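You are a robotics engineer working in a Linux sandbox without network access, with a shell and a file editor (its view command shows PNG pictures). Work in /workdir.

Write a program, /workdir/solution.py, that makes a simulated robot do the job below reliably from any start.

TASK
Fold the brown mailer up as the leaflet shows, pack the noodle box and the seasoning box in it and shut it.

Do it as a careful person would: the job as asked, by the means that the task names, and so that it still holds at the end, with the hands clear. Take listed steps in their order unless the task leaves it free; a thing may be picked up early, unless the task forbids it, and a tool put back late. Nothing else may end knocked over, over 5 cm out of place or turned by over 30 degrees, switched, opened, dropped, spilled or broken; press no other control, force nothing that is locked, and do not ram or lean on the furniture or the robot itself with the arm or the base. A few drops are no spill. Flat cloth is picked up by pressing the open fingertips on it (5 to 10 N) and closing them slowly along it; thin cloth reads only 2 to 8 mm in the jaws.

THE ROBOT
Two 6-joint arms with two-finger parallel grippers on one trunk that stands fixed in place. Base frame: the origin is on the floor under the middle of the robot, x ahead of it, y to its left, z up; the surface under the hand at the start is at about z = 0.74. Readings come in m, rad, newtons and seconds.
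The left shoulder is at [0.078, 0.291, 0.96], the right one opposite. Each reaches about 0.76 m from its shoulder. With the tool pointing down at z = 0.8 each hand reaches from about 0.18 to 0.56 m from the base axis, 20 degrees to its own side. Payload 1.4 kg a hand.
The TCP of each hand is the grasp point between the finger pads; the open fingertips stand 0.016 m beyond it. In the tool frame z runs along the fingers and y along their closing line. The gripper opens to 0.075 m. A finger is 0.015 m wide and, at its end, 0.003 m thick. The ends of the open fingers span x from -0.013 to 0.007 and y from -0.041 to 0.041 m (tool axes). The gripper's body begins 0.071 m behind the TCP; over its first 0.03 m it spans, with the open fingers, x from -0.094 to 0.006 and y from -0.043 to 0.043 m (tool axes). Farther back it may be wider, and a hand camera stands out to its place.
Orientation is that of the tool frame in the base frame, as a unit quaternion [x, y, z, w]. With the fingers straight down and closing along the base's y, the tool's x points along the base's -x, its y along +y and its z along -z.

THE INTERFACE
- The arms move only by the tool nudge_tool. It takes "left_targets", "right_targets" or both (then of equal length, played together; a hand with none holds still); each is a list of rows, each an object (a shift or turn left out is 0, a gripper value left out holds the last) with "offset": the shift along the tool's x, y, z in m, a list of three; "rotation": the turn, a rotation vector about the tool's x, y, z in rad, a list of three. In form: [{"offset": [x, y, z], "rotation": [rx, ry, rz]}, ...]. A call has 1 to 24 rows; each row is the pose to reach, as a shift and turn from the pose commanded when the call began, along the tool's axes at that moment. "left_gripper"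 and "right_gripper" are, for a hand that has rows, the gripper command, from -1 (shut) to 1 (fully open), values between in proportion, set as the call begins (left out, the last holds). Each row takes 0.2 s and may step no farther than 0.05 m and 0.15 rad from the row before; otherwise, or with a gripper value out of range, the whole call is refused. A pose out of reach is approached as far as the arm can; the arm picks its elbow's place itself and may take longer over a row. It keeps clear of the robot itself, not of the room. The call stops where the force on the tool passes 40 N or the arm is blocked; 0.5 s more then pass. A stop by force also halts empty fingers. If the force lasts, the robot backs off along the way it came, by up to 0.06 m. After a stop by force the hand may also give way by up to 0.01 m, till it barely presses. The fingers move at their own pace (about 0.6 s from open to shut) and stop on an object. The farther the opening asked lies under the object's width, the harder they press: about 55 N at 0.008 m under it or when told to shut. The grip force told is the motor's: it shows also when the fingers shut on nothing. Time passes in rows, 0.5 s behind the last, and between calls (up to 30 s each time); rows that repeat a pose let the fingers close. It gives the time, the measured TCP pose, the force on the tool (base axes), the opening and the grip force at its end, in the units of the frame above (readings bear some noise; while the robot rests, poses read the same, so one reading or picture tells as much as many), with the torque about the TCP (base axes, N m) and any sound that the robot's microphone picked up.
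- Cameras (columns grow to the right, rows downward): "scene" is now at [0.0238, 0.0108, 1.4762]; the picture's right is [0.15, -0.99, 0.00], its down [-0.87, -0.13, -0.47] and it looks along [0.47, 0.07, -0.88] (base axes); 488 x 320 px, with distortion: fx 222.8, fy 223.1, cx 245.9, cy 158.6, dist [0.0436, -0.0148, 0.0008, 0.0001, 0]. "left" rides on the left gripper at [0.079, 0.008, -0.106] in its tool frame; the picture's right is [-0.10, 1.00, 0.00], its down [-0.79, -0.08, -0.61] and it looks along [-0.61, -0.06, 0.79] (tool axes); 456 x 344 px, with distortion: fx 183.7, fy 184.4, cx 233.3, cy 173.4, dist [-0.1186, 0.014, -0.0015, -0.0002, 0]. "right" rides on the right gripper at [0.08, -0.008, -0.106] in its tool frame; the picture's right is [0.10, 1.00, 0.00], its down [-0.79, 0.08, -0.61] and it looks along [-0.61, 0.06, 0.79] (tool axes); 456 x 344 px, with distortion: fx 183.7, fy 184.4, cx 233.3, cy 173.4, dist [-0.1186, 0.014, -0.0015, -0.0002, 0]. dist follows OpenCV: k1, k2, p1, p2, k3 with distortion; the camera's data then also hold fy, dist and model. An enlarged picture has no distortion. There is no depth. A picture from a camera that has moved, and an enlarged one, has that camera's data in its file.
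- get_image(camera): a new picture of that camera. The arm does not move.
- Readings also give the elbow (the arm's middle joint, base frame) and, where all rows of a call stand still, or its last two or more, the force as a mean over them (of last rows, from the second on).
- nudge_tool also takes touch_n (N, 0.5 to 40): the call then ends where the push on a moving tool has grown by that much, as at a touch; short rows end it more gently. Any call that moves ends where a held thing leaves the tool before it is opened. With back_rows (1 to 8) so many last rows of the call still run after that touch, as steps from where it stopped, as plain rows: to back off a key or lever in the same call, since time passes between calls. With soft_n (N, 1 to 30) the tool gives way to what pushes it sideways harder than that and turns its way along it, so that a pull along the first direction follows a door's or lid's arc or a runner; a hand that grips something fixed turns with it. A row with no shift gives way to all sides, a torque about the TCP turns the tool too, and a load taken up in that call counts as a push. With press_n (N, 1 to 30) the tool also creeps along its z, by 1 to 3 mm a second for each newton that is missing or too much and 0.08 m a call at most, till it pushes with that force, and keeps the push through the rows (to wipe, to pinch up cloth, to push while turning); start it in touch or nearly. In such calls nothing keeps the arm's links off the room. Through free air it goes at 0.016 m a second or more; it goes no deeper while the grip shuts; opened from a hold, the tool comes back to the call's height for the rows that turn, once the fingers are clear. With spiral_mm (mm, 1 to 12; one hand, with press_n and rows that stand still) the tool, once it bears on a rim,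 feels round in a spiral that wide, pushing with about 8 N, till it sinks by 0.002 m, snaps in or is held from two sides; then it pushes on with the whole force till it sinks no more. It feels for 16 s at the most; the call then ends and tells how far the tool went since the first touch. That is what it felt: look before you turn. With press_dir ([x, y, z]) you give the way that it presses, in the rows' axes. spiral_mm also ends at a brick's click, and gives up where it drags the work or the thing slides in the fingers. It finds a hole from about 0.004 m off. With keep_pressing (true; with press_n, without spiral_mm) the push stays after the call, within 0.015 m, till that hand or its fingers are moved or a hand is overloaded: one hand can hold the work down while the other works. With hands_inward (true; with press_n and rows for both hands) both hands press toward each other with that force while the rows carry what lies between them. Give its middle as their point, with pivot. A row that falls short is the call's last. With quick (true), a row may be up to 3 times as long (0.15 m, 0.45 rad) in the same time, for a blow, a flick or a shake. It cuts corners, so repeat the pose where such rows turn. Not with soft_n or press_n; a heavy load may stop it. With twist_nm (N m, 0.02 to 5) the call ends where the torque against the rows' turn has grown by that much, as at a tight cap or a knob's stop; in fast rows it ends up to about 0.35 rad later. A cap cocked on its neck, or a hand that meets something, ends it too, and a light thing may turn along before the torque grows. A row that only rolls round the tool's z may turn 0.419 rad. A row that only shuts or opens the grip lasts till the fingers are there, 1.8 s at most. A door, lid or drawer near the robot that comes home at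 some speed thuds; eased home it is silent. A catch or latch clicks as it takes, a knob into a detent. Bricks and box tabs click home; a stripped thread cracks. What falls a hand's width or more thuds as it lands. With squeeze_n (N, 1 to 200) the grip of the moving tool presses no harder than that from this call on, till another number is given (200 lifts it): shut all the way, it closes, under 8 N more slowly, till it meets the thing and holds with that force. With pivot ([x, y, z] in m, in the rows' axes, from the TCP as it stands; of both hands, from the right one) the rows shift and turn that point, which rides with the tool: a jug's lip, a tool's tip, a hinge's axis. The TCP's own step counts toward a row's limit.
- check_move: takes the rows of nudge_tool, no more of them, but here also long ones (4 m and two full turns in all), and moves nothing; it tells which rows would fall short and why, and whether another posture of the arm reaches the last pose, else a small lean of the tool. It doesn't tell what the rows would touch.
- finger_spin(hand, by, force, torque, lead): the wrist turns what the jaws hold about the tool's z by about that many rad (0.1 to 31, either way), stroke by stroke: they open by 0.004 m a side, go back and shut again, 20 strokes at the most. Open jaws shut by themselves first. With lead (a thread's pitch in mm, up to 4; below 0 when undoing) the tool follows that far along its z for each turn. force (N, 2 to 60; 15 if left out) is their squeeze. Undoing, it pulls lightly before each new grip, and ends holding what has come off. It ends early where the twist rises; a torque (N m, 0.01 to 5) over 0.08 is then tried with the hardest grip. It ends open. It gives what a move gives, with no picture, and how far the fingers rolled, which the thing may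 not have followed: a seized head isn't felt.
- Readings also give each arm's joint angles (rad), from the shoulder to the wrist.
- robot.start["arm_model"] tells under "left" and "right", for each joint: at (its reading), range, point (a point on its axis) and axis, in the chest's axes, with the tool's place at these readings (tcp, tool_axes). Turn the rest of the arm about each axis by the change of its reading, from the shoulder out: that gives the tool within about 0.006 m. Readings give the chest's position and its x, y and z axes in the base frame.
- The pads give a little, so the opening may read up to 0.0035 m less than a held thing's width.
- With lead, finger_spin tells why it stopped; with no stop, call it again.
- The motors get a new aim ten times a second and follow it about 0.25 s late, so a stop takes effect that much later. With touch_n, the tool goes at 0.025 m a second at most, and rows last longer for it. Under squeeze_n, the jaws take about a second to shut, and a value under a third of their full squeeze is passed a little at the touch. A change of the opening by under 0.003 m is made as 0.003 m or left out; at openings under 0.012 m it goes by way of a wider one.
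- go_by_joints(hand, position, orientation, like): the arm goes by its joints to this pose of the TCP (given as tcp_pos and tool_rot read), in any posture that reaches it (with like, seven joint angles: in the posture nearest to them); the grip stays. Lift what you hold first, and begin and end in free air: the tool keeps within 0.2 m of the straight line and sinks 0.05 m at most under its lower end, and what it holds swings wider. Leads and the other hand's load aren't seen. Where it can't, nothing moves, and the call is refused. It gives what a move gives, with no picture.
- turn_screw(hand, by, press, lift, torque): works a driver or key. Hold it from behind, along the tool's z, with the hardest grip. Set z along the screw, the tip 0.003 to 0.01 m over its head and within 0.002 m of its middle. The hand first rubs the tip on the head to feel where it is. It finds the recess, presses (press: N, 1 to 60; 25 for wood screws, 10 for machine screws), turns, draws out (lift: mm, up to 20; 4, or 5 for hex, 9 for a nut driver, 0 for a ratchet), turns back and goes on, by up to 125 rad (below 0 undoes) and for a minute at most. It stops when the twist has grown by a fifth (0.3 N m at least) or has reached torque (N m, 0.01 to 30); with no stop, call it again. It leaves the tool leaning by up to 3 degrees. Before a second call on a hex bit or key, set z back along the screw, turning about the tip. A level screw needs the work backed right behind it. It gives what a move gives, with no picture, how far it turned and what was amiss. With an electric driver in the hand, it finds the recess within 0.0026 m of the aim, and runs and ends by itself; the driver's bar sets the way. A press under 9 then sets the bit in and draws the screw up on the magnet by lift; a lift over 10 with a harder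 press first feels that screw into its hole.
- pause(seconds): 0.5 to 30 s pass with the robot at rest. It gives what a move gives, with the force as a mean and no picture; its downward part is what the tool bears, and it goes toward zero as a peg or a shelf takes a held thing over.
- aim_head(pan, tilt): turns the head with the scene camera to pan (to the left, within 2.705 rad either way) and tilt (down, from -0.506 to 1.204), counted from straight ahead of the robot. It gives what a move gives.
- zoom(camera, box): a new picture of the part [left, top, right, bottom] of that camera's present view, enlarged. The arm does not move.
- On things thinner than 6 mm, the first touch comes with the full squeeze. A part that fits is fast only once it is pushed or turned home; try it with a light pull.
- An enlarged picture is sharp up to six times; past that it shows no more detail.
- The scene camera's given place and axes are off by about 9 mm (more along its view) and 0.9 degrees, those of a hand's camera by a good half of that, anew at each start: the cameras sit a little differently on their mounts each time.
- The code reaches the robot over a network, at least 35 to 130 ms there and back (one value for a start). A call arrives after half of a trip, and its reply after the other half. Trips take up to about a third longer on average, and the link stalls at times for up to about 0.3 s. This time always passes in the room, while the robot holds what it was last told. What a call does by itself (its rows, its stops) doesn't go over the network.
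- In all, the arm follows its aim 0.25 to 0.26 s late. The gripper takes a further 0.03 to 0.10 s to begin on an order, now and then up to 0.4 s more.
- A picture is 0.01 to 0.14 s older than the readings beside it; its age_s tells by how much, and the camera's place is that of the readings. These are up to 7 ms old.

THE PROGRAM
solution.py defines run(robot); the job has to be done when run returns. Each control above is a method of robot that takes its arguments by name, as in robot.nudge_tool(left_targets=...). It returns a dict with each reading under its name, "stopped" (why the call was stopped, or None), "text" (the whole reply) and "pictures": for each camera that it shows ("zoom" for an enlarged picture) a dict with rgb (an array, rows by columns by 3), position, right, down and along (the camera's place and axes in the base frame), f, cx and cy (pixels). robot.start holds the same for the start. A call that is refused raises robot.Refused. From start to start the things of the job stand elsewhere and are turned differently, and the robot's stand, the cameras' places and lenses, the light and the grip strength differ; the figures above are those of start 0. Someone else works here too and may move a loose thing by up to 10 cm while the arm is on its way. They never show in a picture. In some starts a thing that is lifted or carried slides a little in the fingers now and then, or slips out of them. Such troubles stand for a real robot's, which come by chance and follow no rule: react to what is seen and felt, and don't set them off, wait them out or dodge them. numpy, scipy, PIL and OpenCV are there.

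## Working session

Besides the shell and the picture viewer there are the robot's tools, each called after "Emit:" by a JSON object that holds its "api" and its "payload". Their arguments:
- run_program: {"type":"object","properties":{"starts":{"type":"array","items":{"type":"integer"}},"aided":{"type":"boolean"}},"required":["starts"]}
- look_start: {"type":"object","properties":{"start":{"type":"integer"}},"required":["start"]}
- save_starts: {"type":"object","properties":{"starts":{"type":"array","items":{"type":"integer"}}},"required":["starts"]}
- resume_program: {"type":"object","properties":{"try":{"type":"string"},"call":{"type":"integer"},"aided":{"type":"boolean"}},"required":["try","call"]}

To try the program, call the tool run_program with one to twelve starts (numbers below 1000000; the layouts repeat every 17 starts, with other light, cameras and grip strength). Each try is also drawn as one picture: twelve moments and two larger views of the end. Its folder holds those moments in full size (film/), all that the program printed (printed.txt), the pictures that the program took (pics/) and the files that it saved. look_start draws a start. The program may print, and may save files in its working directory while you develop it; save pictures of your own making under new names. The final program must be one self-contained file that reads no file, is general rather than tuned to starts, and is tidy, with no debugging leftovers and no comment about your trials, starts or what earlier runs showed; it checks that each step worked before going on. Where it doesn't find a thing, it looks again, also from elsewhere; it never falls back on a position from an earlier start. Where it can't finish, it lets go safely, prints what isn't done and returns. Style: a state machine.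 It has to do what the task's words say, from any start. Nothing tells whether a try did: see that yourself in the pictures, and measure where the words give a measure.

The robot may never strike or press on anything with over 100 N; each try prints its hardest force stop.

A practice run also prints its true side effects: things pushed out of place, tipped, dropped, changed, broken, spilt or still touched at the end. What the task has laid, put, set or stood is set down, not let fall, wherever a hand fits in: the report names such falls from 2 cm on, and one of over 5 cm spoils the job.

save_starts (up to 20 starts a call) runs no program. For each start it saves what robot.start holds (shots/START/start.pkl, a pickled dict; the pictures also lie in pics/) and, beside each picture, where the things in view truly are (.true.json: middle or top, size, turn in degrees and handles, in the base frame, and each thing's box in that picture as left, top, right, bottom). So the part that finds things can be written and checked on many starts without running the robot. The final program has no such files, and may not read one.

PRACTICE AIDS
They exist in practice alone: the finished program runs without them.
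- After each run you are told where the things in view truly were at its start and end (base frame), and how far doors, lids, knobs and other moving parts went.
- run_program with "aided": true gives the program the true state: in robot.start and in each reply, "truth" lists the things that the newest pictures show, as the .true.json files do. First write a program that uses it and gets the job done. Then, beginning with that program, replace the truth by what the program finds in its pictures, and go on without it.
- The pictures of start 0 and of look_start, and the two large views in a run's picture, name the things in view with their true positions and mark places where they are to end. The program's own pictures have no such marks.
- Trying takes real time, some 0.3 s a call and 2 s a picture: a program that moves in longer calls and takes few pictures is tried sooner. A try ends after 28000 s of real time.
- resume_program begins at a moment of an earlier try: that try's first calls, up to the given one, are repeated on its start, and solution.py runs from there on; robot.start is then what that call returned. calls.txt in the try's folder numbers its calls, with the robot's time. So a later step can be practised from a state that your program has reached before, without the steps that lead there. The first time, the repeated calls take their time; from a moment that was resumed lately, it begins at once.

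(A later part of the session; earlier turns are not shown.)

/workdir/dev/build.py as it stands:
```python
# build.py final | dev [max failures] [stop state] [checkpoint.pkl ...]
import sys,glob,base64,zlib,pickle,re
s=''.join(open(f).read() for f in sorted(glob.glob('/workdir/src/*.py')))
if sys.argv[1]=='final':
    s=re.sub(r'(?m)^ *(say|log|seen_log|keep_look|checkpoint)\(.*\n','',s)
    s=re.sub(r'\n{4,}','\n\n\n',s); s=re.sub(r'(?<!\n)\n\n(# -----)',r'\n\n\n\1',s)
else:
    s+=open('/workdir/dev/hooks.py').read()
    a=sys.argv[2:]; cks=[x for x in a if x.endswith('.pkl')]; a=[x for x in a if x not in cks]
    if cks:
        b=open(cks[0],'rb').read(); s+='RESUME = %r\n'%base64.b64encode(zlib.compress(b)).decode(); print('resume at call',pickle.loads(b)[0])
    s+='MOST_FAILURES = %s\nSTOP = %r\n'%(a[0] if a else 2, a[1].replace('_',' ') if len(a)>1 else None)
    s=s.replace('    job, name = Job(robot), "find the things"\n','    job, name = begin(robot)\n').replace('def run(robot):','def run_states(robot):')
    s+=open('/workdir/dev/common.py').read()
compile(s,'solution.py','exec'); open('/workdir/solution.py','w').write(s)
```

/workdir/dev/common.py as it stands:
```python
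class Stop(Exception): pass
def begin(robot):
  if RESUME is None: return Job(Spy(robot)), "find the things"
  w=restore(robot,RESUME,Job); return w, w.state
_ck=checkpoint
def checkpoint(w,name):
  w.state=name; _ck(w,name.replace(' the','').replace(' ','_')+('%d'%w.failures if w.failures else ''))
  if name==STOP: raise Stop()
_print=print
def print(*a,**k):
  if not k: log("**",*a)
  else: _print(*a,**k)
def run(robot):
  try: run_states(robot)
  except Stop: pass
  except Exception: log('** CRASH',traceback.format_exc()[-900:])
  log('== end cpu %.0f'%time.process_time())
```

```bash
cd /workdir; cat src/g_survey.py; cat dev/replay.py
```

```text
# ---------------------------------------------------------------- finding things

class TopView:
    """A picture laid flat on the table's level: rows along x, columns along y."""

    PITCH = 5.0
    CORNER = vec(0, -900)

    def __init__(self, picture):
        rows, columns = np.mgrid[0:210, 0:360]
        self.x, self.y = self.CORNER[0] + self.PITCH * rows, self.CORNER[1] + self.PITCH * columns
        pixels, shown = picture.project(np.column_stack([self.x.ravel(), self.y.ravel(), np.full(rows.size, TABLE)]))
        pixels = pixels.reshape(*rows.shape, 2)
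        self.shown = shown.reshape(rows.shape) & (picture.values(picture.covered, pixels) == 0)
        colour = np.dstack([picture.values(picture.colour[..., k], pixels) for k in range(3)])
        middle = colour[self.shown & (abs(self.x - 500) < 140) & (abs(self.y) < 480)]
        tints = middle[:, 0] - middle[:, 2]
        self.table_colour = np.median(middle[abs(tints - np.percentile(tints, 30)) < 0.08], axis=0)
        self.colour = colour - self.table_colour
        self.tint = self.colour[..., 0] - self.colour[..., 2]

    def likely_places(self, mailer, yaws, eye, count=4):
        """Frames at which the outline of this mailer best matches the brown in the view."""
        brown = (((self.tint - 0.3) / 0.25).clip(-1, 1) * self.shown).astype(np.float32)
        half, found = 64, []
        padded = cv2.copyMakeBorder(brown, *[half] * 4, cv2.BORDER_CONSTANT, value=0)
        for yaw in yaws:
            shape = np.zeros((2 * half + 1,) * 2, np.uint8)
            centre = vec(400, 0, TABLE)
            for name, T in mailer.changed(frame=placed(400, 0, yaw)).frames().items():
                corners = apply(T, np.insert(PANELS[name].outline, 2, 0, 1))
                cast_down = eye + (corners - eye) * ((TABLE - eye[2]) / (corners[:, 2:] - eye[2]))
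                cv2.fillPoly(shape, [((cast_down - centre)[:, 1::-1] / self.PITCH + half).round().astype(np.int32)], 1)
            ring = cv2.dilate(shape, np.ones((11, 11), np.uint8)) - shape
            template = (shape / shape.sum() - ring / ring.sum()).astype(np.float32)
            score = cv2.matchTemplate(padded, template, cv2.TM_CCORR)
            score[(abs(self.x - 450) > 280) | (abs(self.y) > 450)] = -9
            best = np.unravel_index(score.argmax(), score.shape)
            found.append((score[best], self.x[best], self.y[best], yaw))
        places = []
        for _, x, y, yaw in sorted(found, reverse=True):
            if all(abs(wrap(yaw - other[2])) > 12 for other in places):
                places.append((x, y, yaw))
        return [placed(*p) for p in places[:count]]

    def table_bounds(self, mailer):
        """The table's near edge, its right and left ends, and the line at which the leaflet begins."""
        flat = apply(inverse(mailer.frame), np.dstack([self.x, self.y, np.full(self.x.shape, TABLE)]))
        blank = np.min([panel.outside(flat) for panel in PANELS.values()], axis=0) < 25
        known = self.shown & ~blank
        bare = self.colour.mean(2) - 2 * abs(self.tint)

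        def brink(places, where, axis):
            """The first of these rows or columns at which the table falls away."""
            profile = np.ma.median(np.ma.masked_array(bare, ~where), axis=axis)[places]
            drops = np.flatnonzero((profile[:-4] - profile[4:]).filled(0) > 0.22)
            return places[drops[0] + 2] if len(drops) else places[-1]

        middle = known & (abs(self.y) < 450)
        near = self.x[brink(np.arange(78, 32, -1), middle, 1), 0]
        band = known & (self.x > near + 30) & (self.x < near + 400)
        right, left = (self.y[0, brink(180 + s * np.arange(90, 150), band, 0)] for s in (-1, 1))
        printed = (self.tint > 0.3) & middle & (self.x > near + 380)
        printed = cv2.erode(printed.astype(np.uint8), np.ones((5, 5), np.uint8)) > 0
        return near, right, left, min(self.x[printed].min(initial=1100) - 55, near + 530)


BOX_SIZES = {"noodle box": vec(130, 54, 22), "seasoning box": vec(80, 48, 18)}


class Box:
    """One of the two boxes; its frame lies under its middle, with x along its length."""

    def __init__(self, name, frame):
        self.name, self.frame = name, frame

    @property
    def size(self):
        return BOX_SIZES[self.name]

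    def points(self, counts=(9, 5, 2)):
        spans = [np.linspace(*ends, n) for ends, n in zip(((-0.5, 0.5), (-0.5, 0.5), (0, 1)), counts)]
        return apply(self.frame, np.array(block(*spans)) * self.size)


def find_box(name, picture, white, level=TABLE, near=None):
    """The box as it lies on this level, known by its colour, or None. `white` is the table's colour."""
    red, green, blue = np.moveaxis(picture.colour - white, 2, 0)
    if name == "noodle box":
        mask = (blue - red > 0.45) & (blue - green > 0.15)
    else:
        mask = (green - red > 0.25) & (green - blue > 0.1)
    size = BOX_SIZES[name]
    contours = cv2.findContours(cv2.morphologyEx(mask.astype(np.uint8), cv2.MORPH_CLOSE, np.ones((3, 3), np.uint8)),
                                cv2.RETR_EXTERNAL, cv2.CHAIN_APPROX_NONE)[0]
    pixels = [c[:, 0].astype(float) for c in contours if len(c) >= 8]
    spots = [picture.on_level(p, level + size[2] / 2)[:, :2] for p in pixels]
    directions = np.array([(cos(a), sin(a)) for a in range(0, 360, 10)])
    best = 4.5, None
    for spot in spots:
        middle = (spot.min(0) + spot.max(0)) / 2
        reach = np.linalg.norm(spot - middle, axis=1).max()
        on_table = 100 < middle[0] < 850 and abs(middle[1]) < 800
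        if not on_table or reach > 1.4 * size[0] or (near is not None and np.linalg.norm(middle - near[:2]) > 160):
            continue
        reach = max(reach, 0.75 * size[0])
        parts = [i for i, other in enumerate(spots) if np.linalg.norm(other - middle, axis=1).max() <= reach]
        (x, y), sides, yaw = cv2.minAreaRect(np.vstack([spots[i] for i in parts]).astype(np.float32))
        extent = (np.vstack([pixels[i] for i in parts]) @ directions.T).max(0) + 1.1
        scale = np.linalg.norm(picture.eye[:3, 3] - (x, y, level)) / picture.focus[0]

        def misses(v):
            corners = Box(name, shift(z=level - TABLE) @ placed(*v)).points((2, 2, 2))
            return scale * ((picture.project(corners)[0] @ directions.T).max(0) - extent)

        fit = least_squares(misses, (x, y, yaw + 90 * (sides[0] < sides[1])), loss="soft_l1", f_scale=2)
        miss = np.median(abs(fit.fun)) / max(1.0, 0.5 * scale)
        if miss < best[0]:
            best = miss, Box(name, shift(z=level - TABLE) @ placed(*fit.x))
    return best[1]

# replay.py RUN_START [stop state] : replays a try's pictures through the dev solution with ideal arms; log and checkpoints go to /tmp/rp
# (needs shots/START/start.pkl and a dev build of the same decisions)
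import os,sys,pickle,glob,json,re,shutil,cv2
run=sys.argv[1]; d='/workdir/runs/'+run.replace('_','_start'); start=run.split('_')[1]
shutil.rmtree('/tmp/rp',ignore_errors=True); os.makedirs('/tmp/rp'); os.chdir('/tmp/rp')
G={}; exec(compile(open(os.environ.get('SOL','/workdir/solution.py')).read(),'solution.py','exec'),G); np=G['np']
files=[f for f in sorted(glob.glob(d+'/pics/*.png')) if not os.path.basename(f).startswith('000')]
calls=[l.split() for l in open(d+'/calls.txt')]; pcalls=[int(c[0]) for c in calls if c[-1] in('zoom','get_image')]
assert len(files)==len(pcalls),(len(files),len(pcalls))
def load(f):
    x=json.load(open(f[:-4]+'.json')); x={k:np.array(v) if isinstance(v,list) else v for k,v in x.items()}; x['rgb']=cv2.imread(f)[:,:,::-1].copy(); return x
kind=lambda f:f[:-4].split('_')[-1]
class End(G['Stop']): pass
W=[]
def nextpic(k):
    if not files: raise End()
    f=files.pop(0); W[0].robot.n=pcalls.pop(0)-1
    if kind(f)!=k: G['log']('DIVERGED',f,k); raise End()
    x=load(f); G['LAST']=f
    if k in('left','right'):
        a=getattr(W[0],k); a.joints=a.backward(G['reported_pose'](x)@G['inverse'](a.mount))[0]
    return {'text':'','pictures':{k:x}}
class R:
    Refused=KeyError; start=pickle.load(open(f'/workdir/shots/{start}/start.pkl','rb'))
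    def get_image(s,camera): return nextpic(camera)
    def zoom(s,camera,box): return nextpic('zoom')
    def __getattr__(s,n): return lambda **k:{'text':''}
w=G['Job'](G['Spy'](R())); W.append(w)
def play(s,tracks,widths=None,**o):
    s.clicks+=1
    for a,r in tracks.items(): a.aimed=a.joints=r[-1]
    for a,x in (widths or {}).items(): a.width=max(x,3.0) if not (o.get('squeeze_n')==25 and x==0 and a.width>70) else 51.0
G['Rig'].play=play; G['Rig'].read=lambda s,r:None; G['Rig'].anchor=lambda s,a:setattr(a,'adrift',False); G['say']=lambda *a,**k:None
G['Arm'].push=property(lambda s:np.array([0,0,-20.])); G['Arm'].pushing=lambda s,T,f:T
G['Arm'].pose=property(lambda s:s.true_pose(s.joints))
def view_pose(s,arm,turns,chance):
    k=G['VIEW_TURNS'].index(turns); own=[f for f in files[:k+1] if kind(f)==arm.name]
    if len(own)<=k: return None
    return arm.backward(G['reported_pose'](load(own[k]))@G['inverse'](arm.mount))[0]
G['Worker'].view_pose=view_pose
tr=G['Worker'].travel
def travel(s,arm,goal,width=None,rest=0,keep=18):
    arm.aimed=arm.joints=goal if goal.ndim==1 else arm.solve(goal)[0]
    if width is not None: arm.width=max(width,0.0)
G['Worker'].travel=travel
G['begin']=lambda r:(w,'find the things'); G['STOP']=sys.argv[2].replace('_',' ') if len(sys.argv)>2 else None
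if os.environ.get('HOOK'): exec(open(os.environ['HOOK']).read())
G['run'](R()); print(open('log.txt').read())
```

```bash
cd /workdir; cat src/i_place.py src/j_fold.py
```

```text
# ---------------------------------------------------------------- moving things about

BLANK_MIDDLE = vec(0, 60, 0)


def line(A, B, step=15.0, swing=5.0, about=(0, 0, 0)):
    """Poses from A to B, on which the point `about` goes straight."""
    P = pose(about)
    n = max(1, int(np.ceil((vec(*apart(A @ P, B @ P)) / (step, swing)).max())))
    return [between(A @ P, B @ P, k / n) @ inverse(P) for k in range(n + 1)]


class Mover(Worker):

    def work_place(self):
        """Where the blank's walls are raised: before the robot, with the lid to the nearer side."""
        return placed(min(400, self.far_limit - 225), 0, 0 if self.mailer.frame[0, 0] > 0 else 180)

    def blank_way(self):
        """The blank's frames on its way to the work place: first along, then round."""
        now, goal = self.mailer.frame, self.work_place()
        arrived = pose(apply(goal, BLANK_MIDDLE) - apply(now, BLANK_MIDDLE)) @ now
        if apart(now, goal)[1] < 15:
            return line(now, goal, about=BLANK_MIDDLE)
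        return line(now, arrived)[:-1] + line(arrived, goal, about=BLANK_MIDDLE)

    def drag(self, ways):
        """Presses shut fingertips down on what lies under their first poses and draws it through the others."""
        self.move({arm: [shift(z=z) @ way[0] for z in (14, 6, 1, -3, -6)] for arm, way in ways.items()}, rest=1)
        for _ in range(4):
            log("drag", *[arm.push.round() for arm in ways])
            light = [arm for arm in ways if arm.push[2] > -9]
            if light:
                self.move({arm: [shift(z=-2.5) @ arm.aim] for arm in light}, rest=1)
        self.move({arm: [shift(z=arm.aim[2, 3] - way[0][2, 3]) @ T for T in way[1:]] for arm, way in ways.items()},
                  step=18, rest=2)
        for _ in range(4):
            lags = {arm: (way[-1] - arm.pose)[:2, 3] for arm, way in ways.items()}
            log("lag", *[lag.round() for lag in lags.values()], *[arm.push.round() for arm in ways])
            leads = {arm: shift(*lag.clip(-14, 14)) @ arm.aim for arm, lag in lags.items() if np.linalg.norm(lag) > 4}
            leads = {arm: [T] for arm, T in leads.items() if np.linalg.norm(arm.push) < 24
                     and self.can_reach(arm, [shift(z=20) @ T], 0, Room([], self.far_limit), gap=4)}
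            if not leads:
                break
            self.move(leads, step=8, rest=2)
        self.move({arm: [shift(z=5) @ arm.pose, shift(z=45) @ arm.pose] for arm in ways})

    def can_reach(self, arm, poses, width, room, gap=3.0):
        solved = [arm.solve(T) for T in poses]
        return (min(m for _, m in solved) > 0.05
                and all(room.gap(arm_solids(arm, q, width)) > gap for q, _ in solved))

    def track(self, arm, spot, way, both):
        """The poses of a fingertip that stays on this spot of the blank, as far along its way as it can."""
        poses = []
        for frame in way:
            at = apply(frame, (*spot, CARD))
            T = hand(at, -EZ, arm.base - at)
            if (at[0] < max(self.near_edge + 35, 265) or (both and arm.side * (at - apply(frame, BLANK_MIDDLE))[1] < 80)
                    or arm.margin([T, shift(z=45) @ T]) < 0.12):
                break
            poses.append(T)
        return poses

    def stroke(self, way):
        """Tracks for one hand that draws the blank along, or for two that also turn it."""
        flat = [PANELS[name] for name, T in self.mailer.frames().items() if T[2, 2] > cos(6)]
        spots = [p for p in np.array(block(range(-210, 211, 15), range(-105, 280, 15), (0,)))[:, :2]
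                 if all(min(panel.outside(p + d) for panel in flat) < 0
                        for d in 17 * vec((1, 1), (1, -1), (-1, 1), (-1, -1)))]
        along = apply(way[-1], BLANK_MIDDLE) - apply(way[0], BLANK_MIDDLE)

        def best(arms, both):
            tracks = [(arm, self.track(arm, spot, way, both), np.linalg.norm(spot - BLANK_MIDDLE[:2]))
                      for arm in arms for spot in spots]
            if both:
                ranked = sorted((t for t in tracks if t[2] > 100), key=lambda t: -len(t[1]) - min(t[2], 170) / 100)
            else:
                ranked = sorted((t for t in tracks if t[2] < 130), key=lambda t: t[2] / 15 - len(t[1]))
            rooms = {arm: self.room(arm) for arm in arms}
            for arm, poses, _ in ranked:
                if len(poses) > 1 and self.can_reach(arm, [shift(z=15) @ poses[0]], 0, rooms[arm], 8):
                    return {arm: poses}
            raise Trouble("no hand can slide the blank")

        if np.linalg.norm(along) > 90:
            way = line(way[0], pose(along) @ way[0])
            ways = best(self.arms, False)
        else:
            ways = {**best([self.left], True), **best([self.right], True)}
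        count = min(len(poses) for poses in ways.values())
        return {arm: poses[:count] for arm, poses in ways.items()}, way[count - 1]

    def slide_blank(self, tolerance=(15, 5)):
        """Slides the blank to the work place, unless it lies within this distance and angle of it."""
        self.look_at_mailer()
        for _ in range(9):
            if (vec(*apart(self.mailer.frame, self.work_place())) < tolerance).all():
                return
            ways, reached = self.stroke(self.blank_way())
            for arm, way in ways.items():
                self.approach(arm, shift(z=30) @ way[0], 0, keep=18)
            self.drag(ways)
            self.mailer = self.mailer.changed(frame=between(self.mailer.frame, reached, 0.9))
            self.park()
            self.look_at_mailer(spread=LYING * 3)
        raise Trouble("the blank does not come to the work place")

    def arm_for(self, box):
        return self.left if box.frame[1, 3] > 0 else self.right

    def grasps(self, box, leans=(0,)):
        """The ways in which the nearer hand can take a box by its long sides, in the box's frame."""
        arm = self.arm_for(box)
        room = self.room(arm, but=[box.name])
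        grasps = [turn(EY, lean, (0, 0, 5)) @ hand(vec(0, 0, 5), -EZ, s * EX) for lean in leans for s in (1, -1)]
        return [g for g in grasps if self.can_reach(arm, [box.frame @ g], FULL_WIDTH, room, gap=-3)
                and self.can_reach(arm, [shift(z=z) @ box.frame @ g for z in (12, 45)], FULL_WIDTH, room, gap=7)]

    def draw_nearer(self, arm, box):
        """Draws a box that lies too far off toward the arm, with a fingertip on its top."""
        top = apply(box.frame, box.size[2] * EZ)
        inward = unit((arm.base - top) * (1, 1, 0))
        for lean in range(20, 70, 5):
            T = hand(top + 5 * sin(lean) * EZ, -cos(lean) * EZ - sin(lean) * inward, inward)
            if arm.margin([T, shift(z=30) @ T]) > 0.08:
                self.travel(arm, shift(z=30) @ T, 0)
                return self.drag({arm: line(T, pose(110 * inward) @ T)})
        raise Trouble("the %s lies out of reach" % box.name)

    def take_box(self, arm, box, grasp):
        """Grips a box after a close look at it, and lifts it a little."""
        self.travel(arm, shift(z=45) @ box.frame @ grasp, FULL_WIDTH, rest=1)
        seen = find_box(box.name, self.hand_picture(arm), self.white, near=box.frame[:3, 3])
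        turned = seen and wrap(2 * (yaw_of(seen.frame) - yaw_of(box.frame))) / 2
        log("box by hand", seen and seen.frame[:2, 3] - box.frame[:2, 3], turned)
        if seen is None or np.linalg.norm(seen.frame[:2, 3] - box.frame[:2, 3]) > 25 or abs(turned) > 10:
            raise Trouble("the %s is no longer where it was" % box.name)
        box.frame = placed(*seen.frame[:2, 3], yaw_of(box.frame) + turned)
        T = box.frame @ grasp
        self.move({arm: [shift(z=35) @ T]})
        self.move({arm: [T]}, step=12, rest=1)
        self.grip({arm: 0}, squeeze_n=25)
        if abs(arm.width - box.size[1]) > 6:
            raise Trouble("the %s is not in the fingers" % box.name)
        del self.boxes[box.name]
        arm.load, arm.taken_at = [Solid(apply(inverse(T), box.points((2, 2, 2))))], T
        self.move({arm: [shift(z=12) @ T]}, step=15)

    def carry(self, arm, goal):
        """Takes the box in the fingers straight to a pose, low over the table, or else round what is in the way."""
        stops = zip(np.linspace(arm.aim[:3, 3], goal[:3, 3], 10), np.linspace(arm.aimed, arm.solve(goal)[0], 10))
        way = [pose(at, arm.true_pose(q)[:3, :3]) for at, q in stops][1:]
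        if self.can_reach(arm, way, arm.width, self.room(arm)):
            self.move({arm: way}, step=25)
        else:
            log("carry by travel")
            self.travel(arm, goal, keep=10)

    def set_down(self, arm, T):
        """Lowers the box in the fingers onto the table and lets it go."""
        self.move({arm: [shift(z=-1) @ T]}, step=6, rest=1)
        arm.load = []
        self.grip({arm: FULL_WIDTH})
        self.move({arm: [shift(z=45) @ T]})

    def clear_box(self, name, taken):
        """Sets a box aside unless it lies clear of the points in `taken`, where an upright hand can take it."""
        def spare(frame):
            return np.linalg.norm(Box(name, frame).points((5, 3, 1))[:, None, :2] - taken[:, :2], axis=2).min()

        for _ in range(5):
            box = self.look_at_box(name)
            if self.grasps(box) and spare(box.frame) > 40:
                return
            arm, grasps = self.arm_for(box), self.grasps(box, (0, 15, -15, 30, -30, 45, -45))
            if grasps:
                room = self.room(arm, but=[name])
                homes = [placed(x, arm.side * y, yaw) for y in range(450, 640, 20)
                         for x in self.near_edge + vec(85, 130, 180, 230) for yaw in range(0, 360, 30)
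                         if self.right_end + 55 < arm.side * y < self.left_end - 55 and x > 300]
                homes.sort(key=lambda H: sum(apart(H, box.frame)) + 100 * abs(H[1, 0]))
                plans = ((g, H) for H in homes if spare(H) > 55 and self.grasps(Box(name, shift(x=15) @ H))
                         for g in grasps[:3]
                         if self.can_reach(arm, [shift(z=12) @ T @ g for T in line(box.frame, H, 50, 20)], 60, room))
                grasp, home = next(plans, (None, None))
                if grasp is None:
                    raise Trouble("there is no room to set the %s aside" % name)
                self.take_box(arm, box, grasp)
                self.move({arm: [shift(z=12) @ home @ grasp]}, step=20)
                self.set_down(arm, home @ grasp)
                self.boxes[name] = Box(name, home)
            else:
                self.draw_nearer(arm, box)
            self.park(arm)
        raise Trouble("the %s does not get out of the way" % name)

    def make_room(self):
        self.look_at_mailer()
        taken = [mailer_points(self.mailer.changed(frame=frame))[::12] for frame in self.blank_way()[::2]]
        taken = np.vstack(taken + [block(np.linspace(200, 640, 16), np.linspace(-370, 370, 25), (TABLE,))])
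        for name in BOX_SIZES:
            self.clear_box(name, taken)


# ---------------------------------------------------------------- folding

FINGER_END = np.array(block((-9, 6), (-3, 3), (0,)), float)
PEEL_WIDTH = 30.0
BACK_GUESSES = [{"back": angle} for angle in (45, 65, 85)]


def set_angle(folded):
    """The angle to which a crease springs back after it has been held at this fold."""
    return 0.64 * folded - 7


def attitude(azimuth, lean, camera, side=1):
    """A hand that leans from the vertical to point toward an azimuth, with its camera toward another.

    The azimuths count from the mailer's x axis, or from its mirror image if `side` is -1.
    """
    pointing = vec(side * cos(azimuth) * sin(lean), sin(azimuth) * sin(lean), -cos(lean))
    return hand((0, 0, 0), pointing, vec(side * cos(camera), sin(camera), 0))


def schedule(side, *keys):
    """The attitude for each angle of a crease, from keys (angle, azimuth, lean, camera)."""
    angles, *columns = zip(*keys)
    return lambda angle: attitude(*(np.interp(angle, angles, c) for c in columns), side)


def ramp(*keys):
    """The function that runs straight through these keys (argument, value)."""
    return lambda x: np.interp(x, *zip(*keys))


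def touching(point, direction, turned):
    """Pose of a shut hand whose fingers' end meets a face at this point, going in this direction."""
    R = pose(R=turned[:3, :3])
    return pose(point - direction * (apply(R, FINGER_END) @ direction).max()) @ R


class Folder(Mover):

    def arm_toward(self, direction):
        """The arm on the side to which this direction of the mailer's frame points."""
        return self.left if (self.mailer.frame[:3, :3] @ direction)[1] > 0 else self.right

    def hold_down(self, arm, spot, force, *attitudes):
        """Pins the mailer with shut fingertips on a spot that lies flat, and rolls the hand through these attitudes."""
        pinnings = [touching(vec(*spot, CARD), -EZ, turned) for turned in attitudes]
        self.approach(arm, self.mailer.frame @ pinnings[0] @ shift(z=-45), 0)
        self.holder, way = arm, [self.mailer.frame @ T for T in pinnings]
        self.move({arm: [way[0] @ shift(z=-8), way[0]] + [arm.pushing(shift(z=-2) @ T, -force * EZ) for T in way]},
                  step=10, swing=4, rest=1)
        say(self, arm, tag="hold")
        if abs(arm.pose[2, 3] - way[-1][2, 3]) > 7 or arm.push[2] > -force / 2:
            raise Trouble("the %s hand does not bear on the card" % arm.name)
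        self.fit_mailer()

    def pinch(self, arm, grasp, opening=26.0):
        """Takes an upright panel between the fingers; `grasp` is the hand's pose in the mailer's frame."""
        self.approach(arm, self.mailer.frame @ grasp @ shift(z=-55), opening)
        self.holder, T = arm, self.mailer.frame @ grasp
        self.move({arm: [T @ shift(z=-45), T]}, step=15, rest=1)
        self.grip({arm: 0}, squeeze_n=200)
        say(self, arm, tag="pinch %.1f" % arm.width)
        if not 1 < arm.width < 7:
            raise Trouble("the %s hand has not got hold of the wall" % arm.name)

    def let_go(self, arm):
        """Lifts fingertips off the card that they pin."""
        T = shift(z=14) @ arm.pose
        self.move({arm: [arm.pose, T]}, step=7, rest=1)
        self.move({arm: [T @ shift(z=-45)]})
        say(self, arm, tag="let go")

    def slip_under(self, arm, T, outward):
        """Brings shut fingertips down beside a raised edge and slides them to the pose T under it, off the table."""
        T = shift(z=max(0, TABLE + 8 - T[2, 3])) @ T
        self.travel(arm, pose(32 * outward + 25 * EZ) @ T, 0)
        self.move({arm: [pose(30 * outward + 4 * EZ) @ T]}, step=12, rest=1)
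        say(self, arm, tag="beside %.1f" % (T[2, 3] - TABLE + 4))
        sunk = np.clip(T[2, 3] + 4 - arm.pose[2, 3], 0, 8)
        self.move({arm: [pose(22 * outward + sunk * EZ) @ T, pose(sunk * EZ) @ T]}, step=8)
        say(self, arm, tag="under")

    def peel(self, arm, edge, inward, length, force, camera):
        """Bends a flat panel up by the friction of a finger that presses on its free edge.

        `inward` is the azimuth from the edge to the crease, `force` what it takes to break the crease.
        """
        frame = self.mailer.frame
        turned, edge = pose(R=frame[:3, :3]) @ attitude(inward, 4, camera), apply(frame, (*edge, 0))
        inward = frame[:3, :3] @ vec(cos(inward), sin(inward), 0)
        radial = 2.7 * force

        def finger_at(along, height):
            return pose(edge + (along + PEEL_WIDTH / 2) * inward + (height + 1) * EZ) @ turned

        self.travel(arm, finger_at(-14, 35), PEEL_WIDTH)
        self.move({arm: [finger_at(-14, 8), arm.pushing(finger_at(-14, -3), -5 * EZ),
                         arm.pushing(finger_at(-2, -3), (radial + 1) * inward - 4 * EZ)]},
                  step=8, rest=1, squeeze_n=200)
        say(self, arm, tag="edge")
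        way = []
        for a in range(5, 61, 5):
            across = force * min(1, a / 20)
            push = (radial * cos(a) + across * sin(a)) * inward + (across * cos(a) - radial * sin(a)) * EZ
            way.append(arm.pushing(finger_at(length * (1 - cos(a)) - 2, length * sin(a)), push))
        self.move({arm: way}, step=9, rest=1)
        say(self, arm, tag="peeled")
        top = length * sin(60)
        self.move({arm: [finger_at(length / 2, top + 2), finger_at(-12, top + 8), finger_at(-20, top + 28)]}, step=12)

    def bearing(self, angles, panel, spot, turned):
        """Pose of a shut hand that bears on a spot of a panel's outer face when the mailer is folded so."""
        frame = self.mailer.changed(angles).frames()[panel]
        return touching(apply(frame, (*spot, 0)), frame[:3, 2], self.mailer.frame @ turned), frame[:3, 2]

    def bend(self, arm, hinge, spot, turned, start, goal, seconds=10.0, effort=None, give=None, inset=None):
        """Pushes a panel round its crease, lets the fold set and leaves the panel as it springs back.

        At each angle, `turned` gives the hand's attitude, `effort` its force, `give` how the back wall yields
        and `inset` how much nearer to the crease than the spot the fingers bear.
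        """
        effort = effort or ramp((start, 0), (start + 30, 2))

        def at(angle):
            point = spot - PANELS[hinge].outward[:2] * (inset(angle) if inset else 0)
            return self.bearing({hinge: angle, **({"back": give(angle)} if give else {})}, hinge, point, turned(angle))

        brisk = min(goal, 130)
        stages = [np.linspace(start, brisk, int((brisk - start) / 9) + 2)]
        stages += [[angle] for angle in np.linspace(brisk, goal, int(np.ceil((goal - brisk) / 4)) + 1)[1:]]
        for angles in stages:
            self.move({arm: [arm.pushing(at(a)[0], effort(a) * at(a)[1]) for a in angles]}, step=12, rest=1)
            say(self, arm, tag="stage %.0f" % angles[-1])
            if give:
                self.mailer = self.mailer.changed({hinge: angles[-1]})
                if self.fit_mailer(BACK_GUESSES) and self.mailer.angles["back"] < give(goal) - 14:
                    raise Trouble("the back wall gives way")
        T, normal = at(goal)
        for _ in range(3):
            short = (T[:3, 3] - arm.pose[:3, 3]) @ normal
            say(self, arm, tag="bend %s %.0f short %.1f" % (hinge, goal, short))
            if short < 1.0 or arm.push @ normal > 18:
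                break
            self.move({arm: [pose(min(short, 4) * normal) @ arm.aim]}, rest=1)
        self.read(self.robot.pause(seconds=seconds))
        say(self, arm, tag="held")
        self.move({arm: [at(a)[0] for a in np.linspace(goal, set_angle(goal) - 16, 7)]}, step=15)
        self.mailer = self.mailer.changed({hinge: set_angle(goal)})
        if hinge in ("front", "back"):
            self.mailer = self.mailer.changed({(hinge + " ear", side): 2 * (139 - goal) for side in (1, -1)})
```

```bash
cd /workdir; cat src/k_steps.py src/m_job.py
```

```text
# ---------------------------------------------------------------- the leaflet's steps

SIDE_CREASES = "outer", "top", "inner"


def ear_guesses(side):
    return BACK_GUESSES, crease_guesses(("back ear", side)), crease_guesses(("front ear", side))


def levered_guesses(wall):
    """How far a wall's ears may have been bent back against the side flaps."""
    return [{(wall + " ear", side): angle for side in (1, -1)} for angle in (-10, -30, -50)]


def side_angles(side, outer, upper):
    """A side wall's creases, with the fold `upper` shared by the two along its top."""
    return {("outer", side): outer, ("top", side): upper / 2, ("inner", side): upper / 2}


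def side_guesses(side):
    return [side_angles(side, *guess) for guess in ((0, 0), (30, 0), (50, 0), (50, 40), (50, 100), (90, 180))]


class Builder(Folder):

    @property
    def far(self):
        """The end of the mailer's x axis that points away from the robot, while its lid lies to a side."""
        return 1 if self.mailer.frame[0, 0] > 0 else -1

    def lift_edge(self, hinge, side, spot, edge, length, forces):
        """Bends the tuck flap or the front wall a little, so that a finger gets under it."""
        for force in forces:
            self.slide_blank((50, 8))
            if self.mailer.angles[hinge] > 13:
                return
            holder, worker = self.arm_toward(-side * EY), self.arm_toward(side * EY)
            self.hold_down(holder, spot, 20, attitude(90 * side, 45, 180, self.far))
            self.peel(worker, edge, -90 * side, length, force, 90 + 90 * self.far)
            self.let_go(holder)
            self.mailer = self.mailer.changed({hinge: 24})
            self.park()
            self.look_at_crease(hinge, 40)
        if self.mailer.angles[hinge] <= 13:
            raise Trouble("the %s edge does not come up" % hinge)

    def lift_edges(self):
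        self.lift_edge("flap", 1, (0, 195), (0, FLAP_END), FLAP_END - FLAP_Y, (5.3, 6.3, 7.3))
        self.lift_edge("front", -1, (30 * self.far, 0), (30 * self.far, -121), 62, (6.4, 7.0, 7.6))

    def raise_back(self, worker):
        """Raises the back wall half way, with a finger under the tuck flap."""
        start, flap = self.mailer.angles["back"], self.mailer.angles["flap"]

        def under_flap(back, lid, flap):
            angles = {"back": back, "lid": lid, "flap": flap}
            return self.bearing(angles, "flap", (0, 275), attitude(270, 55, 180, self.far))

        self.slip_under(worker, under_flap(start, 0, flap - 6)[0], self.mailer.frame[:3, 1])
        way = [under_flap(a, 12 * min(1, (a - start) / 24), flap + 5 * min(1, (a - start) / 24))
               for a in (start + 4, start + 8, *np.linspace(start + 12, 104, 13))]
        self.move({worker: [worker.pushing(T, normal) for T, normal in way]}, step=20, rest=1)
        say(self, worker, tag="raise")
        self.read(self.robot.pause(seconds=5))
        self.move({worker: [under_flap(a, lid, flap)[0] for a, lid in ((92, 9), (80, 5), (68, 2), (56, 0), (44, 0))]},
                  step=25)
        self.mailer = self.mailer.changed({"back": 54})
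        if self.look_at_crease("back") < 40:
            raise Trouble("the back wall does not come up")

    def fold_back(self):
        self.slide_blank((50, 8))
        holder, worker = self.arm_toward(-EY), self.arm_toward(EY)
        self.hold_down(holder, (0, -32), 15, *(attitude(90, lean, 180, self.far) for lean in (35, 47, 58)))
        if self.mailer.angles["back"] < 40:
            self.raise_back(worker)
        outward, start = self.mailer.frame[:3, 1], self.mailer.angles["back"] - 10
        turned = schedule(self.far, (95, 270, 65, 180), (140, 270, 35, 180))
        T = self.bearing({"back": start}, "back", (0, 108), turned(start))[0]
        self.travel(worker, pose(80 * outward + 5 * EZ) @ T, 0, keep=8)
        self.bend(worker, "back", (0, 108), turned, start, 150 + 3 * self.failures, 25,
                  ramp((50, 0), (80, 3), (134, 4), (146, 10)))
        self.move({worker: [pose(60 * outward + 10 * EZ) @ worker.pose]})
        self.let_go(holder)
        self.park()
        self.look_at_mailer(crease_guesses("back"), levered_guesses("back"))
        if self.mailer.angles["back"] < 83 - 2 * self.failures:
            raise Trouble("the back wall springs back")

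    def fold_front(self):
        self.slide_blank((50, 8))
        holder, worker = self.arm_toward(EY), self.arm_toward(-EY)
        self.hold_down(holder, (-24 * self.far, 26), 15, attitude(26, 28, 180, self.far))
        outward, spot = -self.mailer.frame[:3, 1], (-24 * self.far, -106)
        turned = schedule(self.far, (40, 90, 55, 180), (100, 90, 64, 180))
        start = self.mailer.angles["front"]
        self.slip_under(worker, self.bearing({"front": start - 6}, "front", spot, turned(start))[0], outward)
        self.bend(worker, "front", spot, turned, start + 4, 155 + 2 * self.failures, 25,
                  ramp((25, 0), (45, 3), (134, 3), (146, 10)))
        self.move({worker: [pose(40 * outward + 40 * EZ) @ worker.pose]})
        self.let_go(holder)
        self.park()
        self.look_at_mailer(crease_guesses("front"), levered_guesses("front"))
        if self.mailer.angles["front"] < 82 - 2 * self.failures:
            raise Trouble("the front wall springs back")

    def front_grasp(self, x, lean, side):
        """A hand that pinches the front wall and leans toward this end of it."""
        wall = inverse(self.mailer.frame) @ self.mailer.frames()["front"]
        return pose(apply(wall, (x * side, -98, CARD / 2))) @ attitude(180, lean, 0, side)

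    def face_front(self):
        """Takes the mailer by its front wall to where this faces the robot, unless it stands there."""
        goal = placed(max(380, self.near_edge + 72), 0, -90)
        for _ in range(4):
            self.look_at_mailer()
            if (vec(*apart(self.mailer.frame, goal)) < (20, 6)).all() and self.mailer.frame[0, 3] > self.near_edge + 65:
                return
            way = line(self.mailer.frame, goal)
            holds = [(self.right if side > 0 else self.left, self.front_grasp(x, lean, side))
                     for x, lean in ((35, 20), (26, 47), (0, 5)) for side in (-self.far, self.far)]
            holds = [(arm, grasp) for arm, grasp in holds if arm.margin([T @ grasp for T in way]) > 0.05
                     and self.can_reach(arm, [way[0] @ grasp @ shift(z=-z) for z in (0, 55)], 26,
                                        self.room(arm, but=["front"]))]
            if not holds:
                raise Trouble("no hand can turn the mailer")
            arm, grasp = holds[0]
            self.pinch(arm, grasp)
            self.move({arm: [T @ grasp for T in line(self.mailer.frame, goal)]}, step=20, swing=5, rest=2)
            self.mailer = self.mailer.changed(frame=goal)
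            if self.fit_mailer(spread=LYING * 2):
                self.move({arm: [goal @ inverse(self.mailer.frame) @ arm.aim]}, step=8, swing=3, rest=2)
                self.mailer = self.mailer.changed(frame=goal)
            say(self, arm, tag="turned")
            self.let_loose()
        raise Trouble("the mailer does not come round")

    def hold_front(self, side, force):
        """The hand that does not work on this side pinches the front wall and presses the mailer on the table."""
        self.face_front()
        holder, grasp = self.arm_toward(-side * EX), self.front_grasp(26, 47, -side)
        self.pinch(holder, grasp)
        self.move({holder: [holder.pushing(self.mailer.frame @ grasp, -force * EZ)]}, step=4, rest=1)

    def let_loose(self):
        """The holding hand lets go of the front wall."""
        holder = self.holder
        self.move({holder: [holder.pose]})
        self.grip({holder: 26})
        self.move({holder: [holder.aim @ shift(z=-55)]}, step=20)
        self.park(holder)

    def fold_ear(self, wall, side, goal):
        """Folds an ear over so far that it stays square to its wall. The back wall yields meanwhile."""
        worker, hinge, back = self.arm_toward(side * EX), (wall + " ear", side), self.mailer.angles["back"]
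        start, give, inset = self.mailer.angles[hinge] - 14, None, None
        if wall == "front":
            spot, choices = (137 * side, -83), [schedule(side, (20, 163, 40, 217), (145, 188, 38, 195))]
        else:
            spot, inset = (135 * side, 83), ramp((0, 4), (30, 8 + 2 * self.failures), (85, 8), (130, 0))
            choices = [schedule(side, (20, azimuth, 49, 285), (145, 110, 47, 250)) for azimuth in (193, 187, 181)]
            give = None if "back" in self.locked else ramp((100, back), (147, min(back, 76)))
        for turned in choices:
            before = self.bearing({hinge: start}, hinge, spot, turned(start))[0] @ shift(z=-40)
            if self.can_reach(worker, [before], 0, Room([], self.far_limit), gap=6):
                break
        self.travel(worker, before, 0, keep=8)
        self.bend(worker, hinge, spot, turned, start, goal, give=give, inset=inset)
        self.move({worker: [worker.pose @ shift(z=-60)]})

    def right_back(self, side):
        """Brings the back wall upright again, by a push on a wing of the lid."""
        worker, turned = self.arm_toward(side * EX), attitude(172, 55, 0, side)
        start = self.mailer.angles["back"] - 9

        def at(angle):
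            return self.bearing({"back": angle}, ("wing", side), (125 * side, 190), turned)[0]

        self.travel(worker, at(start) @ shift(z=-50), 0, keep=10)
        self.move({worker: [at(angle) for angle in np.linspace(start, 94, 6)]}, step=15, rest=2)
        say(self, worker, tag="upright")
        self.move({worker: [at(86), at(78), at(72), at(72) @ shift(z=-60)]}, step=12)
        self.mailer = self.mailer.changed({"back": 86})

    def set_ears(self, side):
        """Makes the ears of a side stand square and the back wall upright, pushing further each time."""
        pushes = {"back": 0, "front": 0, "wall": 0}
        while max(pushes.values()) < 4:
            self.look_at_mailer(*ear_guesses(side))
            angles = self.mailer.angles
            open_ears = [wall for wall in ("back", "front") if angles[wall + " ear", side] < 85]
            least = 80 if "back" in open_ears else 62 if open_ears else 85
            if angles["back"] < least - 2 * pushes["wall"]:
                self.right_back(side)
                pushes["wall"] += 1
            elif open_ears:
                self.fold_ear(open_ears[0], side, min(156 + 5 * pushes[open_ears[0]], 166))
                pushes[open_ears[0]] += 1
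            else:
                return
        raise Trouble("the ears do not stay square")

    def fold_ears(self, side):
        self.hold_front(side, 14)
        self.set_ears(side)
        self.park(self.arm_toward(side * EX))
        self.let_loose()

    def raise_side(self, side):
        """Tilts the mailer so that a finger gets under a side flap, and folds this up."""
        worker, holder = self.arm_toward(side * EX), self.holder
        grasp, turned = self.front_grasp(26, 47, -side), attitude(180, 55, 270, side)
        frame = self.mailer.frame
        outward = side * frame[:3, 0]

        def under(angle, radius):
            return self.bearing({("outer", side): angle}, ("outer", side), (side * (SIDE_X + radius), -35), turned)

        self.travel(worker, pose(40 * outward + 30 * EZ) @ under(0, 125)[0], 0)
        self.move({holder: [frame @ turn(EY, -7 * side, (-SIDE_X * side, 0, 0)) @ grasp]}, step=5, swing=2, rest=1)
        say(self, holder, tag="tilted")
        self.slip_under(worker, under(0, 112)[0], outward)
        self.move({holder: [holder.pushing(frame @ grasp, -12 * EZ)], worker: [under(12, 114)[0]]},
                  step=6, swing=2, rest=1)
        way = [under(*key) for key in ((22, 114), (32, 112), (42, 108), (50, 95), (56, 75), (60, 52))]
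        self.move({worker: [worker.pushing(T, 1.5 * normal) for T, normal in way]}, step=14)
        say(self, worker, tag="raised")
        self.bend(worker, ("outer", side), (side * (SIDE_X + 52), -35), lambda angle: turned, 66, 96, 6)
        self.move({worker: [pose(70 * outward + 10 * EZ) @ worker.pose]})
        self.park(worker)
        self.look_at_mailer(side_guesses(side))
        if self.mailer.angles["outer", side] < 35:
            raise Trouble("the side wall does not come up")

    def astride(self, side, angles, depth, tilt, width=None):
        """An open hand with one fingertip on the inner wall, `depth` from its crease, and the other outside.

        Gives its pose, the way the fingertip pushes and the opening at which the other one meets the outer wall.
        """
        turned = turn(EY, side * tilt) @ attitude(90, 40 - tilt / 5, 270)
        angles = {(name, side): a for name, a in zip(SIDE_CREASES, angles)}
        T, normal = self.bearing(angles, ("inner", side), (side * (INNER_X + depth), -5), turned)
        if width is None:
            width = (SIDE_X + CARD / 2 - side * (inverse(self.mailer.frame) @ T)[0, 3]) / cos(tilt) - 2
        across = T[:3, 1] * np.sign(side * T[:3, 1] @ self.mailer.frame[:3, 0])
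        return pose((width / 2 + 2) * across) @ T, normal, width

    def roll_side(self, side):
        worker = self.arm_toward(side * EX)
        outward = side * self.mailer.frame[:3, 0]
        opening = self.astride(side, (90, 90, 0), 18, 55)[2]

        def opened(outer, top, force):
            T, normal, _ = self.astride(side, (outer, top, 0), 18, 55, opening)
            return worker.pushing(T, force * normal - 5 * (top / 90) ** 2 * outward)

        start = self.mailer.angles["outer", side] - 5
        self.travel(worker, pose(35 * outward) @ opened(start, 0, 0), opening, keep=8)
        self.move({worker: [opened(a, 0, 1) for a in np.linspace(start, 90, 5)]}, step=12)
        for tops in ((8, 20, 35), (50, 65), (80, 92)):
            self.move({worker: [opened(90, top, 7) for top in tops]}, step=6, rest=1)
            say(self, worker, tag="top %d" % tops[-1])
            if np.linalg.norm(worker.push) > 24:
                raise Trouble("the side wall does not roll over the ears")
        for inner, depth, tilt, down in ((15, 22, 45, 6), (30, 28, 28, 5), (46, 35, 10, 3), (60, 42, 0, 1)):
            T, _, width = self.astride(side, (90, 95, inner), depth, tilt)
            self.move({worker: [worker.pushing(T, -5 * outward - down * EZ)]}, {worker: width},
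                      swing=5, rest=1, squeeze_n=25)
            say(self, worker, tag="close %d" % width)

    def on_side(self, side, width, tilt=0):
        """A hand astride the double wall, with its outer finger against it."""
        at = shift(side * (SIDE_X + CARD / 2 - width / 2), -5, 24)
        return self.mailer.frame @ at @ turn(EY, side * tilt) @ attitude(90, 40, 270)

    def regrasp_side(self, side):
        worker, T = self.arm_toward(side * EX), self.on_side(side, 16)
        self.travel(worker, shift(z=60) @ T, 34, keep=8)
        self.move({worker: [T]}, step=12, rest=1)

    def squeeze_side(self, side):
        """Rocks the shut jaws till the tabs stand over their slots; a last tilt inward shears them down."""
        worker, outward = self.arm_toward(side * EX), side * self.mailer.frame[:3, 0]

        def rock(tilt, down=3):
            T = worker.pushing(self.on_side(side, worker.width, tilt), -3 * outward - down * EZ)
            self.move({worker: [T]}, {worker: 0}, swing=4, rest=1, squeeze_n=25)
            say(self, worker, tag="rock %d" % tilt)
            return worker.width < 10.3

        home = 0
        for tilt in (0,) + (8, -2) * 7:
            home += rock(tilt)
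            if home == 2:
                break
        for tilt in (-6, -9 - self.failures):
            rock(tilt, 8)
        self.move({worker: [worker.pose]})
        self.grip({worker: worker.width + 20})
        self.move({worker: [shift(z=75) @ worker.aim]}, step=20)
        self.mailer = self.mailer.changed(side_angles(side, 90, 180))
        self.park(worker)
        self.look_at_mailer(side_guesses(side))
        say(self, worker, tag="rolled")
        if self.mailer.angles["outer", side] < 78:
            raise Trouble("the inner wall does not stay down")

    def seat_side(self, side):
        """Presses on the rolled wall's top, so that its tabs go home."""
        worker = self.arm_toward(side * EX)
        T = self.mailer.frame @ touching(vec(92 * side, 0, 67), -EZ, attitude(94, 30, 0, side))
        beside = pose(25 * side * self.mailer.frame[:3, 0] + 28 * EZ) @ T
        self.travel(worker, beside, 0, keep=10)
        self.move({worker: [shift(z=14) @ T, shift(z=6) @ T, T]}, step=8, rest=1)
        for force in (10, 22):
            self.move({worker: [worker.pushing(shift(z=-1) @ T, -force * EZ)]}, rest=2)
            say(self, worker, tag="seat %d %s" % (force, worker.force))
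        self.move({worker: [worker.pose, shift(z=14) @ T, beside]}, step=8)
        self.park(worker)

    def fold_side(self, side):
        """Makes a double side wall round the ears."""
        self.hold_front(side, 12)
        if self.mailer.angles["outer", side] < 35:
            self.set_ears(side)
            self.raise_side(side)
        rolled = self.mailer.angles["outer", side] >= 78
        self.clicks *= rolled
        if not self.clicks:
            (self.regrasp_side if rolled else self.roll_side)(side)
            self.squeeze_side(side)
            self.seat_side(side)
        self.let_loose()
        self.look_at_mailer(side_guesses(side))
        if self.mailer.angles["outer", side] < 78 or not self.clicks:
            raise Trouble("the side wall's tabs have not gone home")
        square = ["front", "back"] + [(name, side) for name in SIDE_CREASES + ("front ear", "back ear")]
        self.mailer = self.mailer.changed(dict.fromkeys(square, 90.0))
        self.locked |= set(square)


# ---------------------------------------------------------------- the state machine

class Job(Packer):

    def find_things(self):
        self.move({arm: [shift(z=max(1, 930 - arm.pose[2, 3])) @ arm.pose] for arm in self.arms})
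        self.park()
        self.search_mailer(Mailer(np.eye(4)), range(0, 360, 5))
        self.survey()
        for name in BOX_SIZES:
            self.look_at_box(name)

    def back_out(self, arm):
        """Frees a hand from whatever it touches; a box that it still holds goes back to where it was taken."""
        if arm.load and arm.width > 15:
            self.carry(arm, shift(z=15) @ arm.taken_at)
            return self.set_down(arm, arm.taken_at)
        arm.load = []
        if arm.pose[2, 3] > TABLE + 280 or abs(arm.aimed - PARKED).max() < 0.05:
            return
        self.sweep(arm, [arm.joints])
        if arm.width > 1.5:
            self.grip({arm: arm.width + 22})
        for upward in (0.2, 1.0, 5.0):
            T = pose(60 * unit(upward * EZ - arm.pose[:3, 2])) @ arm.pose
            if self.can_reach(arm, [T], arm.width, Room([], self.far_limit)):
                return self.move({arm: [T]}, step=12)

    def recover(self, guesses):
        """Lets go, the holding hand last, and looks at the mailer before and after the arms are parked."""
        self.locked -= {hinge for group in guesses for hinge in group[0]}
        steps = [lambda arm=arm: self.back_out(arm) for arm in sorted(self.arms, key=lambda arm: arm is self.holder)]
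        if self.mailer:
            steps += [lambda: self.look_at_mailer(*guesses), self.park, lambda: self.look_at_mailer(*guesses)]
        for step in steps:
            try:
                step()
            except (Trouble, self.robot.Refused) as trouble:
                print("While letting go:", trouble)


class State:
    """A step of the job, the state that follows it, and how the creases may stand if it breaks off."""

    def __init__(self, step, following, *guesses):
        self.step, self.following, self.guesses = step, following, guesses


STATES = {
    "find the things": State(Job.find_things, "calibrate the cameras"),
    "calibrate the cameras": State(lambda job: job.learn_errors(6), "make room"),
    "make room": State(Job.make_room, "slide the blank"),
    "slide the blank": State(Job.slide_blank, "calibrate the arms"),
    "calibrate the arms": State(lambda job: job.learn_errors(9), "lift the edges"),
    "lift the edges": State(Job.lift_edges, "fold the back wall",
                            crease_guesses("flap", 40), crease_guesses("front", 40)),
    "fold the back wall": State(Job.fold_back, "fold the front wall", crease_guesses("back")),
    "fold the front wall": State(Job.fold_front, "fold the right ears", crease_guesses("front")),
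    "fold the right ears": State(lambda job: job.fold_ears(1), "fold the left ears", *ear_guesses(1)),
    "fold the left ears": State(lambda job: job.fold_ears(-1), "fold the right side", *ear_guesses(-1)),
    "fold the right side": State(lambda job: job.fold_side(1), "fold the left side", BACK_GUESSES, side_guesses(1)),
    "fold the left side": State(lambda job: job.fold_side(-1), "pack the noodle box", side_guesses(-1)),
    "pack the noodle box": State(lambda job: job.pack("noodle box"), "pack the seasoning box"),
    "pack the seasoning box": State(lambda job: job.pack("seasoning box"), "fold the right wing"),
    "fold the right wing": State(lambda job: job.fold_wing(1), "fold the left wing", crease_guesses(("wing", 1))),
    "fold the left wing": State(lambda job: job.fold_wing(-1), "shut the lid", crease_guesses(("wing", -1))),
    "shut the lid": State(Job.shut, None),
}
MOST_FAILURES = 4


def run(robot):
    job, name = Job(robot), "find the things"
    while name:
        checkpoint(job, name)
        state = STATES[name]
        try:
            state.step(job)
            name, job.failures = state.following, 0
        except (Trouble, robot.Refused) as trouble:
            print("Trouble in '%s': %s" % (name, trouble))
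            job.failures += 1
            job.recover(state.guesses)
            if job.failures >= MOST_FAILURES:
                print("Not done:", ", ".join(list(STATES)[list(STATES).index(name):]))
                return
    print("The mailer is folded, packed and shut.")
```

```bash
cd /workdir; ls shots | tr '\n' ' '; python3 dev/build.py dev 4; timeout 550 python3 dev/replay.py 066_208 2>&1 | cut -c1-170 | tail -40
```

```text
0 1 10 11 12 13 14 15 16 2 208 213 3 4 5 6 7 8 9 == checkpoint find_things call 0 t 0 
== checkpoint calibrate_cameras call 14 t 0 
   look#15 0.96 n246  
calibrated 11 table 340.0 -590.0 745.0 830.0
== checkpoint make_room call 42 t 0 
   look#43 0.96 n242  
box by hand [2.  3.6] -0.47757265608106536
DIVERGED /workdir/runs/066_start208/pics/067_zoom.png left
== end cpu 5
```

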